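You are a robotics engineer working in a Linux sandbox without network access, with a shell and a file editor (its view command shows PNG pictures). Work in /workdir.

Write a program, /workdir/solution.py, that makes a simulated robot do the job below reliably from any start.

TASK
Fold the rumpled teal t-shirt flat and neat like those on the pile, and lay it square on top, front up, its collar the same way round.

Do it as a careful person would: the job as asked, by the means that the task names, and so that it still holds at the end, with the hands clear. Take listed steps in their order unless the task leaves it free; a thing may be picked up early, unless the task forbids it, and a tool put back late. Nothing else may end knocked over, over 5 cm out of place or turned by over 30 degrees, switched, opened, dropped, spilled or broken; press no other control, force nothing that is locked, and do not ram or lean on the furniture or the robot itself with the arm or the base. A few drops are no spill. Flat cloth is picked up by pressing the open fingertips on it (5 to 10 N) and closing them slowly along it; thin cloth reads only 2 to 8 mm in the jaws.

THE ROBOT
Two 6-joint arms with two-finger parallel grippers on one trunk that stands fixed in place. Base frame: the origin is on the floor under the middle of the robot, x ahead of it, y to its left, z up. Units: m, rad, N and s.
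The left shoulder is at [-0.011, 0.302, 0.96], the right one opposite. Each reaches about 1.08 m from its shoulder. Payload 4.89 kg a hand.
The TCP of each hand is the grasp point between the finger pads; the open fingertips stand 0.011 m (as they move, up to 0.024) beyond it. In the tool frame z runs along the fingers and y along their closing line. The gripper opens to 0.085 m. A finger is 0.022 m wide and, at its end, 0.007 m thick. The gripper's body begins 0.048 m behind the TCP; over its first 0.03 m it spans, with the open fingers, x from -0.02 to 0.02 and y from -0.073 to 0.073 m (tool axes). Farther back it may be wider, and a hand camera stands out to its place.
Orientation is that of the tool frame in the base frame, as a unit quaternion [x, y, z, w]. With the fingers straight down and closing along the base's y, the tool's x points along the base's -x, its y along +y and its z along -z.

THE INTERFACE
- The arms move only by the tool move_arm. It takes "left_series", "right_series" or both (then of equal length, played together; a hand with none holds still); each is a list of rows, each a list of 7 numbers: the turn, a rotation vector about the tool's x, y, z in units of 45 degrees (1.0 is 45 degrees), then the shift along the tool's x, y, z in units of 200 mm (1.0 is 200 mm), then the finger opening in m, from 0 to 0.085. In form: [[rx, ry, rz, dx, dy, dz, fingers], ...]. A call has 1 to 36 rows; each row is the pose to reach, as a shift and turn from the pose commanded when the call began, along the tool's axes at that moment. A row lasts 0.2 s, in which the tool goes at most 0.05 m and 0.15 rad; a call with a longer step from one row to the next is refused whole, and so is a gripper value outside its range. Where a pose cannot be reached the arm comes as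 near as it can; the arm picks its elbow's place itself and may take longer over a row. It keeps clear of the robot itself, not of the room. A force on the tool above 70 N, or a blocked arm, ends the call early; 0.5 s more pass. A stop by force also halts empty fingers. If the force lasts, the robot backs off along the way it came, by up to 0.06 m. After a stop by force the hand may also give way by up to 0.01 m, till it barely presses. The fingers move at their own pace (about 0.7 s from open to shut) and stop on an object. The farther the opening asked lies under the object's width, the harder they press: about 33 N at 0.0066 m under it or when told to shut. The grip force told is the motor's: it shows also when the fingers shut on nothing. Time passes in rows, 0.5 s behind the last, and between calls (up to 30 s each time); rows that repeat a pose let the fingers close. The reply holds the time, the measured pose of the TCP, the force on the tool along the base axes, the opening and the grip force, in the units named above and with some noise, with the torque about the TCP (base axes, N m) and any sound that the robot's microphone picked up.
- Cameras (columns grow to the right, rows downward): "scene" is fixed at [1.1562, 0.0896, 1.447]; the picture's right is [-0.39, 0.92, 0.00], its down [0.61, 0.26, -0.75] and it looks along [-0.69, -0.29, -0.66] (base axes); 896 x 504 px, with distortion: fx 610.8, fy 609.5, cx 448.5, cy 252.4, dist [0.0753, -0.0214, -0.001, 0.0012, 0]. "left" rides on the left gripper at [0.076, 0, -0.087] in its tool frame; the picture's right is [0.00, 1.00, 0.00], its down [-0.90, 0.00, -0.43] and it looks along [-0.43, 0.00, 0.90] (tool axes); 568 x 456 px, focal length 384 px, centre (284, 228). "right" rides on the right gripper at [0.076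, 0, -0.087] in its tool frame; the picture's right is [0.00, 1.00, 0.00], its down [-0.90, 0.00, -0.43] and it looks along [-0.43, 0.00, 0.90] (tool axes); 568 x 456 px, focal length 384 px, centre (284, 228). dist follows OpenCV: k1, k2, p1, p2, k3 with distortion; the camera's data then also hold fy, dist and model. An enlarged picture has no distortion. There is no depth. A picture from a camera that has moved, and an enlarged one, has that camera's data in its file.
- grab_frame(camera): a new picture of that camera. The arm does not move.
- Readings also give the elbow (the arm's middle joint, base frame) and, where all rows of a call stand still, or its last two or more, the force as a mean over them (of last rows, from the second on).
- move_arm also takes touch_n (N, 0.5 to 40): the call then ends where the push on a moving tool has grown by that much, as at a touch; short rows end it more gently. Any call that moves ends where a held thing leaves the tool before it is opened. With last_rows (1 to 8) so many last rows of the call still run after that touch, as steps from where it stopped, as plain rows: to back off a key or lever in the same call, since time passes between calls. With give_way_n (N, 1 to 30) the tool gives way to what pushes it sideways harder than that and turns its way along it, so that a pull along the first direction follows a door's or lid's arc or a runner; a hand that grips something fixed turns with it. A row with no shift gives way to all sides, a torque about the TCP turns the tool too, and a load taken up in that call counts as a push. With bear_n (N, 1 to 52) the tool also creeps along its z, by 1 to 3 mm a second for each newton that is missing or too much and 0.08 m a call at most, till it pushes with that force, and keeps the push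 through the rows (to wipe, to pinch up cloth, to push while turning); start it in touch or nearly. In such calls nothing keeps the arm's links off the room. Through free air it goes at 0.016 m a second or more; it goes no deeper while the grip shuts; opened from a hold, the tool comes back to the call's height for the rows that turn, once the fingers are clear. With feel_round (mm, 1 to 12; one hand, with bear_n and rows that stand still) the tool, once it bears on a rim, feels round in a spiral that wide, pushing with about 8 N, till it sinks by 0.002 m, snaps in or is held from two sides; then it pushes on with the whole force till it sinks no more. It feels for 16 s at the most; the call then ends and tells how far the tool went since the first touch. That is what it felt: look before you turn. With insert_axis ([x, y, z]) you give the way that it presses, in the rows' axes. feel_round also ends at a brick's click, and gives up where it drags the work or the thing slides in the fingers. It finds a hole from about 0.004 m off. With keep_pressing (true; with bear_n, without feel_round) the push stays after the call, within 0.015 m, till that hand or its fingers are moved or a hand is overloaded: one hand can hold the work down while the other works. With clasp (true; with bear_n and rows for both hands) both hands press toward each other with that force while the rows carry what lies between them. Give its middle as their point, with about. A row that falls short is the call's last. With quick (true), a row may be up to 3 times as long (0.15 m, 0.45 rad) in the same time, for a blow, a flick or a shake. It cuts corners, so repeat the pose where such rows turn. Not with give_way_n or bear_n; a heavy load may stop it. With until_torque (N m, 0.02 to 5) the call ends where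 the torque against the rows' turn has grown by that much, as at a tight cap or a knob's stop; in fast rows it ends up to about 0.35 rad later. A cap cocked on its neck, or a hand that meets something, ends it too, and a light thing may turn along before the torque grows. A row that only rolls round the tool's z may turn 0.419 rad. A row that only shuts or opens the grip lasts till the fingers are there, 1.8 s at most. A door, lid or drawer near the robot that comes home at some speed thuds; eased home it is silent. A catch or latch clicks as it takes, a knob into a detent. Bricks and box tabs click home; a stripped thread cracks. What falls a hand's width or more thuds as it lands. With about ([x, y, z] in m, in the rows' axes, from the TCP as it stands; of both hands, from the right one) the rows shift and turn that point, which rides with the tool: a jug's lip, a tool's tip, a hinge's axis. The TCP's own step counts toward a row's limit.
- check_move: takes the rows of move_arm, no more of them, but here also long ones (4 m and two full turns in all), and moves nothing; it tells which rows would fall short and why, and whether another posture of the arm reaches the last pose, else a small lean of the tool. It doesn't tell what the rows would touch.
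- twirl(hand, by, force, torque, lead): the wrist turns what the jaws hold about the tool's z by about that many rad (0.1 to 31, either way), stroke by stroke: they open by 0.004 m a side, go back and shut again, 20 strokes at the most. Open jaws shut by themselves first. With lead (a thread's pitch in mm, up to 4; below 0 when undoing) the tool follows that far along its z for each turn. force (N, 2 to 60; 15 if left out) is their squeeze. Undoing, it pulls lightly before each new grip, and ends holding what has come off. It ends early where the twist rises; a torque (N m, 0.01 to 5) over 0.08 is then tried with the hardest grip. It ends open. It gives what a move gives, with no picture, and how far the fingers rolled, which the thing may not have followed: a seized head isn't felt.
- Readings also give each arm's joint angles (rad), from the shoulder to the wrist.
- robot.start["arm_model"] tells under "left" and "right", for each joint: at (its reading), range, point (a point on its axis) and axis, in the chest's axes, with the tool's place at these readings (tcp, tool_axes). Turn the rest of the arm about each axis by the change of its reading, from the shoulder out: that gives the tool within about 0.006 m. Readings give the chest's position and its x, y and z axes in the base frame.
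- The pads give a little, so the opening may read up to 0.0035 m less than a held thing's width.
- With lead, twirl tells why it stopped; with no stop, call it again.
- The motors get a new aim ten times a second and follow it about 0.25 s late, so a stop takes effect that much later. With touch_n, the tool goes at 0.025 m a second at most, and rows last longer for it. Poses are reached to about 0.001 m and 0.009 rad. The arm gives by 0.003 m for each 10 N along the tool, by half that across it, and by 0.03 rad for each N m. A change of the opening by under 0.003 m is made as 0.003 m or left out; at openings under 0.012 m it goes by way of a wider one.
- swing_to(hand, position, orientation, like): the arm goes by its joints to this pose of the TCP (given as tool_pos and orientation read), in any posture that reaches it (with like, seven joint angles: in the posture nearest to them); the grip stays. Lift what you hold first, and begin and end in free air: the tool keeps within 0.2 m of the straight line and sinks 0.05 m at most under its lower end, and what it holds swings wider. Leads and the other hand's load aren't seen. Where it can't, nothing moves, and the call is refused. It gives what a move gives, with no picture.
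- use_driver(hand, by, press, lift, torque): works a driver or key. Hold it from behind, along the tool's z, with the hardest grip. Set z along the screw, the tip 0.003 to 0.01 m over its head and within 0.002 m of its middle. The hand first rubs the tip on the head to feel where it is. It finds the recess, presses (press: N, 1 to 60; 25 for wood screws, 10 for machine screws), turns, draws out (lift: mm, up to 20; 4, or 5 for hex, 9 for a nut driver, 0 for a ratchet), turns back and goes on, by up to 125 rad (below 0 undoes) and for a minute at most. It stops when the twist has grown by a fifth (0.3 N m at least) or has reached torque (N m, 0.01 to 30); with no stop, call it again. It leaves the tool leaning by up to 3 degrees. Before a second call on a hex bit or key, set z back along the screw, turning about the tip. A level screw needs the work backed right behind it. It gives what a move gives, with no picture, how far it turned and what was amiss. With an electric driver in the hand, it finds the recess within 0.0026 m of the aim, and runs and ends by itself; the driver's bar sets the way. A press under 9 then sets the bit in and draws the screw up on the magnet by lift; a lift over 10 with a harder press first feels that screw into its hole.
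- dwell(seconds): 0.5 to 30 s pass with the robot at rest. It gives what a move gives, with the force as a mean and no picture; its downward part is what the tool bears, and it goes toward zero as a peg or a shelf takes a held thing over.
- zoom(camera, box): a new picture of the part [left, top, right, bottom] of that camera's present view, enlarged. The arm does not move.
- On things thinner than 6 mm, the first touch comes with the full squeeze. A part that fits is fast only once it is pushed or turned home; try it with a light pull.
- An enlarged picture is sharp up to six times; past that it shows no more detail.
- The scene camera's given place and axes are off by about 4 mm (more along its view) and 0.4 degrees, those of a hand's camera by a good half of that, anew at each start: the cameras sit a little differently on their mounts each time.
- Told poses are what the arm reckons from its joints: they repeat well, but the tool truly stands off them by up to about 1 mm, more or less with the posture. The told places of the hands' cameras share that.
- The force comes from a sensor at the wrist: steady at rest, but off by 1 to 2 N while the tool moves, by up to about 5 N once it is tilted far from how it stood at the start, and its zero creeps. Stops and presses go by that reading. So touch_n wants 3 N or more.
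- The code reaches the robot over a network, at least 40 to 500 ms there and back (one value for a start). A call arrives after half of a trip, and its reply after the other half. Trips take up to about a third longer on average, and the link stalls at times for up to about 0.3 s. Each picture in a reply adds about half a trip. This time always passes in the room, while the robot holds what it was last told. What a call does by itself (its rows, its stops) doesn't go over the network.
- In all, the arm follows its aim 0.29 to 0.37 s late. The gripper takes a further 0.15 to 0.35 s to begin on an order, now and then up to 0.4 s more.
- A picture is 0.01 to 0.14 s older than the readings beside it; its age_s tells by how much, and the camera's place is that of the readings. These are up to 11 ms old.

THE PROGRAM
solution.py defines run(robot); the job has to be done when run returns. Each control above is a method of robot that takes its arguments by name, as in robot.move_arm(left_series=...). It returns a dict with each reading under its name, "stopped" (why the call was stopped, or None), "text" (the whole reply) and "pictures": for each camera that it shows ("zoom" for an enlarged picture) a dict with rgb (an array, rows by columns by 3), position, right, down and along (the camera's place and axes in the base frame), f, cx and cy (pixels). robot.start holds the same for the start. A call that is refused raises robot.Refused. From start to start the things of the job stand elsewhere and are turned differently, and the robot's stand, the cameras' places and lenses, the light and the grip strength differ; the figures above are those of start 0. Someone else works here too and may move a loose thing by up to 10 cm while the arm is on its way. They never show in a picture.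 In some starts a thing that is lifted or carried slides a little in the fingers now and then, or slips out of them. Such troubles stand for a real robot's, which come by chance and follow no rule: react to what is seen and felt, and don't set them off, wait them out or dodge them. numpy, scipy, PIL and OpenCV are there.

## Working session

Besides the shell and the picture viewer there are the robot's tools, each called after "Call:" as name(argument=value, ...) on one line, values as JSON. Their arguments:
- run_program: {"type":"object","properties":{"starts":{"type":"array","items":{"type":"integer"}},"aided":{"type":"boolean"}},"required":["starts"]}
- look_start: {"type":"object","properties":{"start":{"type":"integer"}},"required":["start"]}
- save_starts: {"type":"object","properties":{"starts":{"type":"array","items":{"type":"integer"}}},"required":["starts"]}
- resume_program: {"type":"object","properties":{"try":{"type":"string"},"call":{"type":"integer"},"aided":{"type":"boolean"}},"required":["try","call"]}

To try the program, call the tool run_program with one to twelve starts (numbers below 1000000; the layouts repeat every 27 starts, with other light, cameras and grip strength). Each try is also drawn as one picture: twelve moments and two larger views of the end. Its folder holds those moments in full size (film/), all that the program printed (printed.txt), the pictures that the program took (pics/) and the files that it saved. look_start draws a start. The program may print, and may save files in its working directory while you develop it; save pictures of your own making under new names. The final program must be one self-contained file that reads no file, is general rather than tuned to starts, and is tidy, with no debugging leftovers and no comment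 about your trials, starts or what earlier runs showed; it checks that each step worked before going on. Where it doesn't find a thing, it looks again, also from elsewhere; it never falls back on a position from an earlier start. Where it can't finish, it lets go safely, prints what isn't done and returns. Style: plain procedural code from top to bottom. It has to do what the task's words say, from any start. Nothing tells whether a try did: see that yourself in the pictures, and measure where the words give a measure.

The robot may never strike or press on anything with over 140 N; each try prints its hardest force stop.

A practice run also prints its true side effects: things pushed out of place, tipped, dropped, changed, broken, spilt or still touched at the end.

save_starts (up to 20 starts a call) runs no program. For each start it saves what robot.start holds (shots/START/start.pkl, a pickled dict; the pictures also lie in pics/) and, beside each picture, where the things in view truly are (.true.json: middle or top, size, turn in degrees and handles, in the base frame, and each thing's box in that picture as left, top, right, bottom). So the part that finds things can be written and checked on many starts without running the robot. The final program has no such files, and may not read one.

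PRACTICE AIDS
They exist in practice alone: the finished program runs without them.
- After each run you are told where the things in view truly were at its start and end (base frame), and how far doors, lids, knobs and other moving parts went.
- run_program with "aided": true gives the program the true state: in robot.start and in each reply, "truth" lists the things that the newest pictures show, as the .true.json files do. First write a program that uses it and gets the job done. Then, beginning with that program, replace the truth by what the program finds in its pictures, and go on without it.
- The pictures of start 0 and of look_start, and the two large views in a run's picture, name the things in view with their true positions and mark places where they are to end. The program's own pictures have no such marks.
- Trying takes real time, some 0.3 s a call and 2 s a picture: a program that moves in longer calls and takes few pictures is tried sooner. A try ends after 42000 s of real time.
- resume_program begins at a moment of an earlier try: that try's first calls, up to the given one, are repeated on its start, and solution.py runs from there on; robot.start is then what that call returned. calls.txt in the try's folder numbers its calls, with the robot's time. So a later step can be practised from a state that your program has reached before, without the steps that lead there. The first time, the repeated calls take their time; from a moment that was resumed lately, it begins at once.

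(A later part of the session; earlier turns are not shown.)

View /workdir/view/b.png

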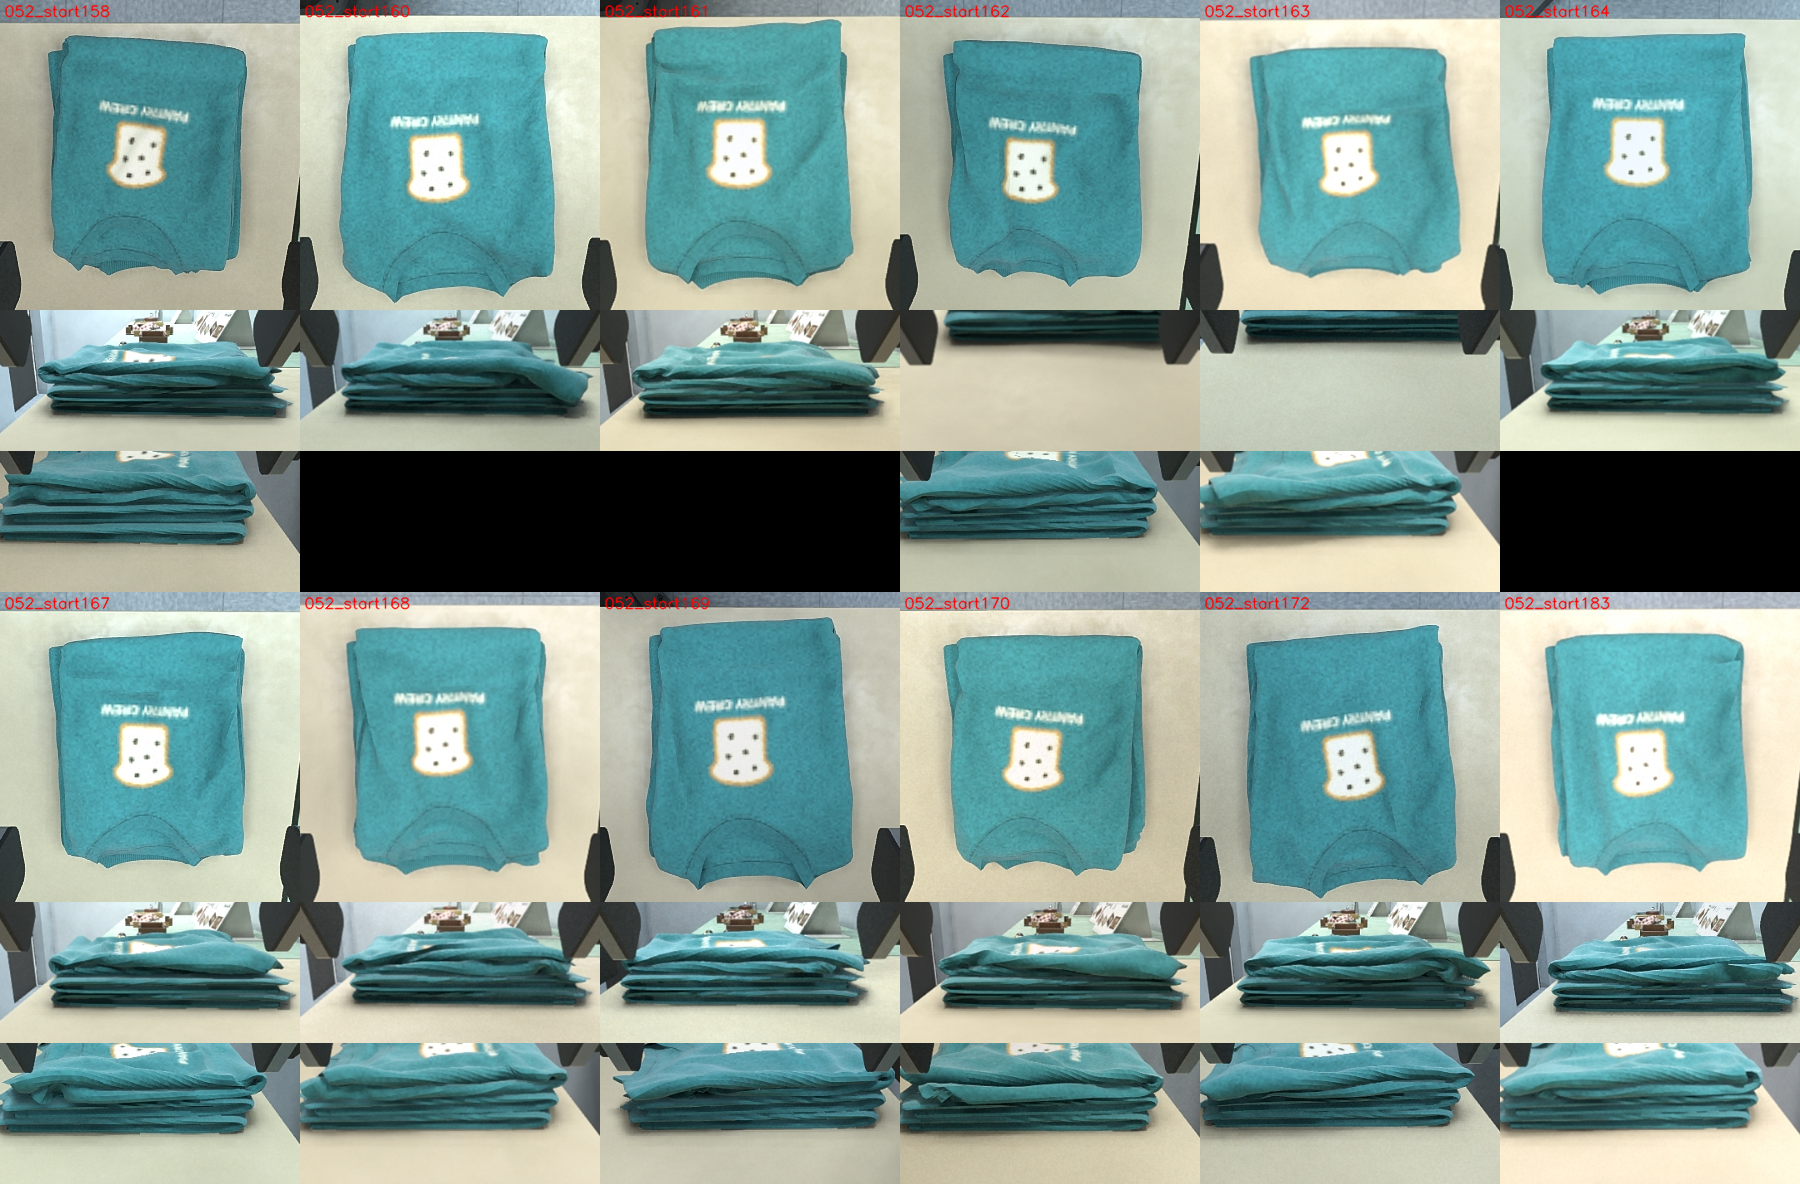

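```bash
cd /workdir && wc -l src/*.py && cat src/60_steps.py | head -700
```

```text
   29 src/10_head.py
  268 src/20_arms.py
  107 src/30_sight.py
  156 src/40_shapes.py
  178 src/50_room.py
  465 src/60_steps.py
 1203 total

# ---------------------------------------------------------------- spreading the shirt

def line_hold(left, right):
    """Pinch spots for two points that are to be held apart: the fingers close across the line between them."""
    angle = bearing(left - right)
    return {'left': (left, angle - np.pi), 'right': (right, angle)}


def abreast(x, y, span, height):
    return {hand: (above([x, y + side * span / 2], height), -side * QUARTER) for hand, side in SIDE.items()}


def lane():
    """The y round which the shirt is laid: clear of the wall and the pile, and in reach of both hands."""
    return min(max(ROOM['wall'] + 0.46, -0.16), PILE['side'] - 0.39)


def far_line(drop):
    """The x up to which cloth that hangs this low is drawn onto the table."""
    return min(max(ROOM['edge'], 0.25) + drop + 0.04, ROOM['back'] - 0.075, 1.055)


def hang(robot, y, span, drop):
    """Lift the held cloth until it hangs free, at the place from which it is drawn out."""
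    x = max(far_line(drop) - drop - 0.08, 0.24)
    here = (fingertip('left') + fingertip('right')) / 2
    apart = norm(fingertip('left') - fingertip('right'))
    carry(robot, raise_hands(SIDE, 0.025), raise_hands(SIDE, 0.09),
          abreast(0.6 * here[0] + 0.4 * x, (here[1] + y) / 2, min(span, (apart + span) / 2), 0.65 * drop),
          abreast(x + 0.03, y, span, drop), abreast(x, y, span, drop + 0.03), pace=BRISK, settle=1)
    check_hold(SIDE)


def lay_out(robot, y, span, drop):
    """Draw the hanging cloth out over the table, away from the robot, and let it go."""
    start, end = fingertip('left')[0], far_line(drop)
    low = 0.014 + 0.08 * max(end - 0.92, 0)
    carry(robot, abreast(start + 0.02, y, span, drop - 0.06), abreast(end - 0.25, y, span, 0.21),
          abreast(end - 0.06, y, span, 0.05), abreast(end, y, span, low))
    set_fingers(robot, SIDE, 0.035)


def tension():
    return (READ['right_force'][1] - READ['left_force'][1]) / 2


def stretch_out(robot):
    """Lift the shirt by the two ends that are held, draw them apart until it is taut and lay it out."""
    span = 0.42
    hang(robot, lane(), span, 0.56)
    x = fingertip('left')[0]
    for wider in 0.51, 0.6, 0.66, 0.69, 0.71:
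        if tension() > 2.5:
            break
        span = wider
        carry(robot, abreast(x, lane(), span, 0.55))
    log('   span', span, tension())  #dev
    lay_out(robot, lane(), span - 0.02 * (tension() > 4), 0.48)


def open_heap(robot, heap):
    """Take the heap by the largest end that sticks out toward the robot and by the next one to it."""
    for _ in range(3):
        eye = above([max(heap['outline'][:, 0].min() - 0.06, 0.3), heap['middle'][1]], 0.4)
        view = develop(glance(robot, {'right': viewpoint(eye, 0.35)})['right'], 'right')
        found = patches([view], ROOM['top'] + 0.008, PILE['side'] - 0.02)
        if not found:
            raise Trouble('the shirt has moved')
        moved = abs(found[0]['outline'][:, 0].min() - heap['outline'][:, 0].min()) + abs(found[0]['middle'][1] - heap['middle'][1])
        heap = found[0]
        if moved < 0.06:
            break
    save_map([view], heap)  #dev
    ends = [end for end in loose_ends(heap) if end[0][0] < heap['outline'][:, 0].min() + 0.12]
    others = [end for end in ends if abs(end[0][1] - ends[0][0][1]) > 0.07]
    if not others:
        return False
    pair = sorted([ends[0], min(others, key=lambda end: norm(end[0] - ends[0][0]))], key=lambda end: -end[0][1])
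    pinch(robot, heap, {hand: (tip - min(0.36 * length, 0.014) * heading(angle), wrap(angle, np.pi) - SIDE[hand] * QUARTER)
                        for hand, (tip, angle, length) in zip(SIDE, pair)})
    stretch_out(robot)
    return True


def take_near(robot, cloth, tip):
    """Pinch the cloth with the right hand, as near to a point of its outline as that hand gets."""
    for depth in 0.015, 0.04, 0.08, 0.14, 0.2:
        spot = inward(cloth, tip, depth) if depth < 0.05 else tip + depth * heading(bearing(cloth['middle'] - tip))
        for yaw in QUARTER, 0, -QUARTER:
            if covers(cloth, spot) and spot[0] > ROOM['edge'] + 0.03 and pinch_aims({'right': (spot, yaw)})[1] < 0.005:
                return pinch(robot, cloth, {'right': (spot, yaw)})
    raise Trouble('the shirt lies out of reach')


def take_tail(robot):
    """Hang the shirt from the right hand, trail it aside and pinch the corner that hung lowest with the left."""
    x, first, last = max(ROOM['edge'] + 0.15, 0.52), PILE['side'] - 0.17, ROOM['wall'] + 0.14

    def at(x, y, height):
        return {'right': (above([x, y], height), QUARTER)}

    carry(robot, raise_hands(['right'], 0.03), raise_hands(['right'], 0.2), at(x - 0.04, first - 0.2, 0.6),
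          at(x - 0.06, first - 0.15, 0.86), pace=BRISK, settle=4)
    carry(robot, at(x, first, 0.7), at(x, first - 0.2, 0.42), at(x, last, 0.36), pace=BRISK)
    check_hold(['right'])
    view = develop(glance(robot, {'left': viewpoint(above([x - 0.08, last + 0.4], 0.58), 0.32)})['left'], 'left')
    found = patches([view], ROOM['top'] + 0.004, PILE['side'] - 0.01)
    if not found:
        raise Trouble('the end of the shirt was not seen')
    save_map([view], found[0])  #dev
    pinch(robot, found[0], {'left': (inward(found[0], farthest(found[0], QUARTER), 0.016), -QUARTER)})


def open_by_sleeve(robot, shirt):
    """Lay the shirt out by a sleeve and by what hangs lowest from it: a hem corner, or the other sleeve, which spreads the hem."""
    park(robot, 'left')
    take_near(robot, shirt, sleeve_tip(shirt))
    take_tail(robot)
    stretch_out(robot)


def open_by_hem(robot, shirt):
    """If the hem lies spread, lay the shirt out by its left corner and the sleeve across from it."""
    corner = spread_hem(shirt)
    if corner is None:
        return False
    spot = np.maximum(inward(shirt, corner, 0.018), [ROOM['edge'] + 0.035, -np.inf])
    pinch(robot, shirt, {'left': (spot, -QUARTER), 'right': (inward(shirt, farthest(shirt, -1), 0.02), QUARTER)})
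    stretch_out(robot)
    return True


def open_by_side(robot, shirt, least):
    """Lift the shirt by the shoulder and hem corner of one side, if both show, and lay it flat with its collar to the right."""
    for collar, side in collars(shirt):
        shoulder = edge_point(shirt, place(collar, (0.13, 0.17 * side)), collar[1] + side * 2.68, 0.14)
        corner = seam_end(shirt, collar, side, least)
        if corner is not None and norm(local(collar, shoulder) - SHOULDER * [1, side]) < 0.05:
            hem, shoulder = inward(shirt, corner, 0.018), inward(shirt, shoulder, 0.016)
            for short in 0, 0.015, 0.03, 0.05:
                spots = line_hold(hem + short * heading(bearing(shoulder - hem)), shoulder)
                if pinch_aims(spots)[1] < 0.02:
                    pinch(robot, shirt, spots)
                    hang(robot, lane() + 0.03, 0.588 - short, 0.56)
                    lay_out(robot, lane() + 0.03, 0.588 - short, 0.56)
                    return True
    return False


# ---------------------------------------------------------------- folding

def strip_width():
    """How wide the shirt is folded: under the pile's width, since its side folds fill out when it is carried."""
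    return PILE['size'][1] - 0.041


def lay_by_line(robot, shirt, hem, shoulder, angle):
    """Lift the shirt by both ends of a fold line and lay it out again with that fold along its far side."""
    pinch(robot, shirt, line_hold(hem - 0.026 * heading(angle), shoulder + 0.018 * heading(angle)), opening=0.05, least=0.003)
    span = norm(fingertip('left') - fingertip('right')) + max(0.636 - norm(hem - shoulder), 0) + 0.006
    hang(robot, lane() + 0.018, span, 0.5)
    lay_out(robot, lane() + 0.018, span, 0.5)


def turn_over(robot, shirt):
    """Lift the spread shirt along its near fold line and lay it face down; that side falls onto its back."""
    flat = near_half(shirt)
    if not flat or not shows_print(shirt) or abs(local(flat[1], middle_of(shirt['print']))[1]) > 0.05:
        return False
    body, collar = flat
    half = strip_width() / 2 - 0.006
    side = max(local(body, edge_point(shirt, place(body, (u, 0)), body[1] + QUARTER))[1] for u in (0.54, 0.58, 0.62))
    hem = edge_point(shirt, place(body, (0.5, side - HEM_CORNER[1] + half - 0.005)), body[1])
    shoulder = edge_point(shirt, place(collar, (0.15, half + 0.012)), collar[1] + np.pi)
    lay_by_line(robot, shirt, hem, shoulder, body[1])
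    return True


def swing_over(robot, line, height, stroke, lead_in=()):
    """Carry the held points in an arc over a line (a frame) and let go. A stroke onward lays the pinched tips flat."""
    start = lead_in[-1] if lead_in else stance()
    spots = {hand: local(line, aim[0][:2]) for hand, aim in start.items()}

    def at(turn, beyond=0.0):
        return {hand: (above(place(line, (u, v * np.cos(turn) - np.sign(v) * beyond)),
                             0.005 + 0.75 * abs(v) * np.sin(turn) + height * min(turn, 1)),) for hand, (u, v) in spots.items()}

    carry(robot, *lead_in, *[at(turn) for turn in np.linspace(0, np.pi, 8)[1:]])
    set_fingers(robot, SIDE, 0.035)
    skim(robot, at(np.pi), at(np.pi, stroke))


def fold_near_side(robot, shirt):
    """Fold the near side and its sleeve onto the back, having drawn the shirt close enough for the next fold."""
    flat = near_half(shirt)
    if not flat or shows_print(shirt):
        return False
    body, collar = flat
    far = edge_line(shirt, body, np.linspace(0.07, 0.6, 12), -1)
    half = local(far, collar[0])[1]
    bulge = -local(far, shirt['outline'])[:, 1].min()
    log('   far edge', round(far[1], 3), 'half', round(half, 3), 'bulge', round(bulge, 3))  #dev
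    if abs(half - strip_width() / 2) > 0.022 or abs(far[1] - body[1] - 0.015) > 0.09 or bulge > 0.025:
        return False
    width = strip_width() + 0.031 + np.clip(half - strip_width() / 2, -0.003, 0.003)
    line = place(far, (0, width)), far[1] - 0.04
    corner = farthest(shirt, body[1] + np.pi / 4, place(body, HEM_CORNER))
    on_table = {**shirt, 'outline': shirt['outline'][shirt['outline'][:, 0] > ROOM['edge'] + 0.02]}
    sleeve = farthest(on_table, body[1] + QUARTER + 0.4, place(collar, SLEEVE_TIP), 0.12)
    pinch(robot, shirt, {'left': (inward(shirt, corner, 0.018), -QUARTER), 'right': (inward(shirt, sleeve, 0.018), QUARTER)})
    pull = max(place(line, (0.33, 0))[0] - max(min(0.61, ROOM['back'] - 0.395), ROOM['edge'] + 0.04), 0)
    lead_in = []
    if pull > 0.02:
        lead_in = [{hand: (above(fingertip(hand) - [way, 0, 0], 0.02),) for hand in SIDE} for way in (0.01, pull + 0.003)]
        line = line[0] - [pull, 0], line[1]
    swing_over(robot, line, 0.014, 0.025, lead_in)
    return True


def reopen(robot, shirt):
    """Lift a badly folded strip by its far fold, so that the near side falls open again."""
    (middle, angle), size, _ = oblong(shirt, QUARTER)
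    if abs(size[0] - HEM_CORNER[0]) > 0.07 or shows_print(shirt):
        return False
    far = edge_line(shirt, (middle, angle), np.linspace(-0.27, 0.27, 12), -1)
    hem, shoulder = (edge_point(shirt, place(far, (0, 0.018)), far[1] + turn, 0.4) for turn in (0, np.pi))
    lay_by_line(robot, shirt, hem, shoulder, far[1])
    return True


def fold_in_half(robot, shirt):
    """Fold the hem end of the strip up toward the collar."""
    (middle, angle), size, filled = oblong(shirt, QUARTER)
    stations = np.linspace(-0.27, 0.27, 12)
    near, far = (edge_line(shirt, (middle, angle), stations, side) for side in (1, -1))
    width = norm(near[0] - far[0])
    log('   strip', middle, round(angle, 3), size, round(filled, 2), 'width', round(width, 3), 'taper', round(near[1] - far[1], 3))  #dev
    if abs(size[0] - HEM_CORNER[0]) > 0.05 or abs(width - strip_width() - 0.005) > 0.022 or size[1] > width + 0.05:
        return False
    axis = (near[0] + far[0]) / 2, (near[1] + far[1]) / 2
    spots = {}
    for hand, side in SIDE.items():
        rim = edge_point(shirt, place(axis, (size[0] / 2 - 0.05, 0)), axis[1] + side * QUARTER)
        hem = edge_point(shirt, place((rim, axis[1]), (-0.05, -0.02 * side)), axis[1])
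        spots[hand] = hem - 0.016 * heading(axis[1]), axis[1] - QUARTER
    pinch(robot, shirt, spots, least=0.003)
    collar_end = local(axis, shirt['outline'])[:, 0].min()
    length = (PILE['size'][0] + size[0] / 2) / 2
    swing_over(robot, (place(axis, (collar_end + length + 0.023, 0)), axis[1] - QUARTER), 0.022, 0.04)
    return True


# ---------------------------------------------------------------- stacking

def across(spot, height, angle, half, tilt=0.0):
    """Both hands, turned by angle, at half to either side of a spot: the right one lies toward angle."""
    return {hand: (above(spot - side * half * heading(angle), height), angle, tilt * heading(angle + QUARTER)) for hand, side in SIDE.items()}


def way_onto_pile(middle, half):
    """Waypoints that set the hanging packet's collar down at the pile's far edge and lay the rest toward the near one."""
    length = PILE['size'][0]
    way = [(length + 0.012, length + 0.03, 0), (length + 0.015, length - 0.02 - DEV_BITE, 0), (0.52 * length + DEV_BITE / 2, 0.57 * length, 0.2),
           (0.065 + DEV_BITE, 0.08, 0.4), (0.022 + DEV_BITE, 0.022, 0.5), (-0.015, 0.028, 0.5)]
    return [across(middle + (along - length / 2) * heading(PILE['facing']), PILE['height'] + height, PILE['facing'] - QUARTER, half, tilt)
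            for along, height, tilt in way]


def shift_needed(half, most):
    """How far to the right the pile had best be for both hands to lay the packet on it without strain."""
    shifts, costs = np.arange(0, max(most, 0) + 0.01, 0.04), []
    for shift in shifts:
        now, worst = stance(), 0
        for waypoint in way_onto_pile(PILE['middle'] + (shift - 0.04) * heading(PILE['facing'] - QUARTER), half):
            now, fault = choose_leans(waypoint, now)
            worst = max(worst, fault)
        backward = max(-0.2 - lean @ heading(PILE['facing']) for _, _, lean in now.values())
        costs.append(30 * worst + 2 * max(backward, 0) + shift)
    return shifts[np.argmin(costs)]


def stack(robot, shirt):
    """Lift the packet by the corners of its fold and lay it on the pile; that turns it front up."""
    (middle, angle), size, filled = oblong(shirt, QUARTER)
    log('   packet', middle, round(angle, 3), size, round(filled, 2))  #dev
    if abs(size - [PILE['size'][0], strip_width() + 0.02]).max() > 0.035 or filled < 0.76:
        return False
    corners = {}
    for hand, side in SIDE.items():
        rim = edge_point(shirt, place((middle, angle), (size[0] / 2 - 0.035, 0)), angle + side * QUARTER)
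        corners[hand] = edge_point(shirt, place((rim, angle), (-0.05, -0.018 * side)), angle) - (0.012 + 0.57 * DEV_BITE) * heading(angle)
    half, fold = norm(corners['left'] - corners['right']) / 2 + DEV_PULL, (corners['left'] + corners['right']) / 2
    measure_pile(robot)
    shift = shift_needed(half, PILE['side'] - shirt['outline'][:, 1].max() - 0.075)
    log('   shift', shift)  #dev
    if shift > 0:
        push_pile(robot, -shift - 0.01, 0.05)
        measure_pile(robot)
    pinch(robot, shirt, {hand: (spot, angle - QUARTER) for hand, spot in corners.items()}, opening=0.05 + 0.86 * DEV_BITE, least=0.0053)
    way = way_onto_pile(PILE['middle'] + 0.004 * heading(PILE['facing'] - QUARTER), half)
    high = size[0] + PILE['height'] + 0.05
    lift = [across(fold - back * heading(angle), height, angle - QUARTER, half) for back, height in ((0.012, 0.08), (0.12, 0.26), (0.17, 0.38))]
    start, end = fold - 0.17 * heading(angle), (way[0]['left'][0] + way[0]['right'][0])[:2] / 2
    turn = [across(start + k * (end - start), high, angle - QUARTER + k * (PILE['facing'] - angle), half) for k in (0.2, 0.4, 0.6, 0.8)]
    carry(robot, *lift, *turn, way[0], settle=2)
    check_hold(SIDE)
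    carry(robot, *way[1:-1])
    set_fingers(robot, SIDE, 0.035)
    upright = {hand: norm(lean - way[-1][hand][2]) for hand, (_, _, lean) in stance().items()}
    carry(robot, *[{hand: (tip + 0.022 * upright[hand] * UP, yaw, lean) for hand, (tip, yaw, lean) in aims.items()} for aims in way[-2:]])
    carry(robot, raise_hands(SIDE, 0.16), {'left': (above(fingertip('left'), 0.3), 0), 'right': (above([0.5, -0.2], 0.35), 0)}, pace=FAST)
    return True


def pat_down(robot):
    """Press out the rucks that the fingers left along the fold."""
    GRIP['left'] = 0.06
    for aside in 0, -0.085, 0.085:
        spot = place((PILE['middle'], PILE['facing']), (0.06 - PILE['size'][0] / 2, aside))
        skim(robot, *[{'left': (above(spot, PILE['height'] + rise), PILE['facing'] - QUARTER)} for rise in (0.08, 0.03, 0.007, 0.007, 0.007, 0.08)])


def overhang(patch, side):
    """How far a patch stands out over one side of the pile at the most, and where along it."""
    along, aside = local((PILE['middle'], PILE['facing']), patch['outline']).T
    out = side * aside - PILE['size'][1] / 2
    return out.max(), along[out > out.max() - 0.004].mean()


def tuck_in(robot, side, along):
    """Nudge what stands out over one side of the pile back in, with the fingers just over the pile."""
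    def at(out, rise):
        spot = place((PILE['middle'], PILE['facing']), (along, side * (PILE['size'][1] / 2 + out)))
        return {'left': (above(spot, PILE['height'] + rise), PILE['facing'] + side * QUARTER, 0.3 * heading(PILE['facing'] - side * QUARTER))}

    GRIP['left'] = 0.045
    carry(robot, at(0.06, 0.1), at(0.06, 0.01), pace=FAST)
    skim(robot, at(0.052, -0.01), at(0.024, -0.006), at(0.018, 0.007), at(0.01, 0.007), at(-0.012, 0.007), at(-0.012, 0.007),
         at(0.01, 0.009), at(0.03, 0.02), at(0.04, 0.09))


def square_up(robot):
    """Tuck in the sides of the stacked shirt. Returns the patch that it then makes."""
    for rounds_left in range(3, -1, -1):
        patch = look_at_pile(robot, PILE['height'] + 0.01)
        log('   stacked', *oblong(patch, PILE['facing'])[1:], profile(patch))  #dev
        if rounds_left == 3: dev_final(robot); park(robot, 'right')  #dev
        bulges = [(side, overhang(patch, side)[1]) for side in (1, -1) if overhang(patch, side)[0] > 0.008]
        if not bulges or not rounds_left:
            return patch
        for side, along in bulges:
            tuck_in(robot, side, along)


def flaw(patch):
    """What is wrong with the stacked shirt, or None."""
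    frame = PILE['middle'], PILE['facing']
    points = local(frame, patch['outline'])
    if shows_print(patch): log('   print off', local(frame, middle_of(patch['print'])) - PILE['print'])  #dev
    if not shows_print(patch) or norm(local(frame, middle_of(patch['print'])) - PILE['print']) > 0.035:
        return 'the shirt does not lie like those under it'
    if (abs(points) - PILE['size'] / 2).max() > 0.025 or (np.ptp(points, axis=0) - PILE['size']).max() > 0.03:
        return 'the shirt stands out over the pile'
    tips = dots(NECK[2:5] * MIRROR, NECK[2:5], spacing=0.003)
    collar, misfit = fit(patch, tips, PILE['facing'] + np.pi + np.arange(-0.24, 0.25, 0.08), anchor=COLLAR_TIP)
    log('   collar off', local(oblong(patch, PILE['facing'])[0], collar[0]), misfit)  #dev
    if misfit < 0.0025 and abs(local(oblong(patch, PILE['facing'])[0], collar[0])[1]) > 0.027:
        return 'the collar is not in the middle'
    return None


def take_off(robot):
    """Lift the shirt off the pile and set it down on the table."""
    patch = look_at_pile(robot, PILE['height'] + 0.01)
    pinch(robot, patch, {'left': (PILE['middle'], 0)}, opening=0.05, level=PILE['height'] + 0.006)
    carry(robot, raise_hands(['left'], 0.3), {'left': (above([min(PILE['middle'][0], 0.7), PILE['middle'][1]], 0.65), 0)})
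    check_hold(['left'])
    let_go(robot)


# ---------------------------------------------------------------- the job

def let_go(robot):
    """Lower whatever is still held onto the table, open the hands and take them clear."""
    held = [hand for hand in SIDE if holding(hand)]
    height = max([fingertip(hand)[2] - ROOM['top'] for hand in held], default=0)
    if height > 0.14:
        x, y = max(ROOM['edge'] + 0.2, 0.52), (ROOM['wall'] + PILE['side']) / 2
        play(robot, plan([raise_hands(SIDE, 0.2), abreast(x - 0.05, y, 0.3, min(height + 0.05, 0.6)), abreast(x + 0.08, y, 0.3, 0.3),
                          abreast(x + 0.12, y, 0.3, 0.09)]), BRISK)
    set_fingers(robot, SIDE, 0.05)
    for _ in range(3):
        if not play(robot, plan([raise_hands(SIDE, 0.25)]), BRISK):
            return
        for hand, (tip, yaw, lean) in stance().items():
            play(robot, [{hand: (tip + np.r_[0.05 * heading(bearing(tip - fingertip(OTHER[hand]))), 0.03], yaw, lean)}])


def fold_and_stack(robot, untouched):
    """Look at the shirt and do the step that it is ready for, over and over, until it has been laid on the pile."""
    folds = flips = mishaps = 0
    for _ in range(DEV_ROUNDS):
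        dev_checkpoint(folds, untouched)  #dev
        try:
            return_pile(robot)
            shirt = look_at_shirt(robot, (0.004, 0.005, 0.008, 0.011)[folds])
            if mishaps >= 2:
                folds = flips = 0
                open_by_sleeve(robot, shirt)
            elif folds >= 3 and stack(robot, shirt):
                return
            elif folds >= 2 and fold_in_half(robot, shirt):
                folds = 3
            elif folds >= 1 and fold_near_side(robot, shirt):
                folds = 2
            elif turn_over(robot, shirt) or folds >= 2 and reopen(robot, shirt):
                folds = 1
            elif flips < 3 and open_by_side(robot, shirt, 0.669 if flips or folds else 0.64):
                folds, flips = 0, flips + 1
            else:
                folds = flips = 0
                if not (open_by_hem(robot, shirt) or untouched and open_heap(robot, shirt)):
                    open_by_sleeve(robot, shirt)
            mishaps, untouched = 0, False
        except (Trouble, robot.Refused) as trouble:
            log('TROUBLE', trouble)  #dev
            print('Trying again:', trouble)
            mishaps += 1
            if mishaps > 5:
                raise
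            let_go(robot)
    raise Trouble('the shirt would not lie flat and folded')


def run(robot):
    READ.update(robot.start)
    AIMED.update({hand: pose(hand) for hand in SIDE})
    GRIP.update(dict.fromkeys(SIDE, WIDE))
    PILE.clear()
    try:
        survey(robot)
        for attempt in range(3):
            if attempt:
                print('Folding it again:', fault)
                take_off(robot)
            fold_and_stack(robot, attempt == 0 and DEV_HEAP)
            pat_down(robot)
            fault = flaw(square_up(robot))
            return_pile(robot)
            log('FAULT', fault)  #dev
            if not fault:
                break
    except (Trouble, robot.Refused) as trouble:
        fault = f'the shirt is not folded on the pile: {trouble}'
    try:
        let_go(robot)
        return_pile(robot)
        dev_final(robot)  #dev
        for hand in SIDE:
            park(robot, hand)
    except (Trouble, robot.Refused) as trouble:
        print('Not tidied up:', trouble)
    log('END', fault)  #dev
    print(f'Not done: {fault}.' if fault else 'The shirt lies folded on the pile.')
```

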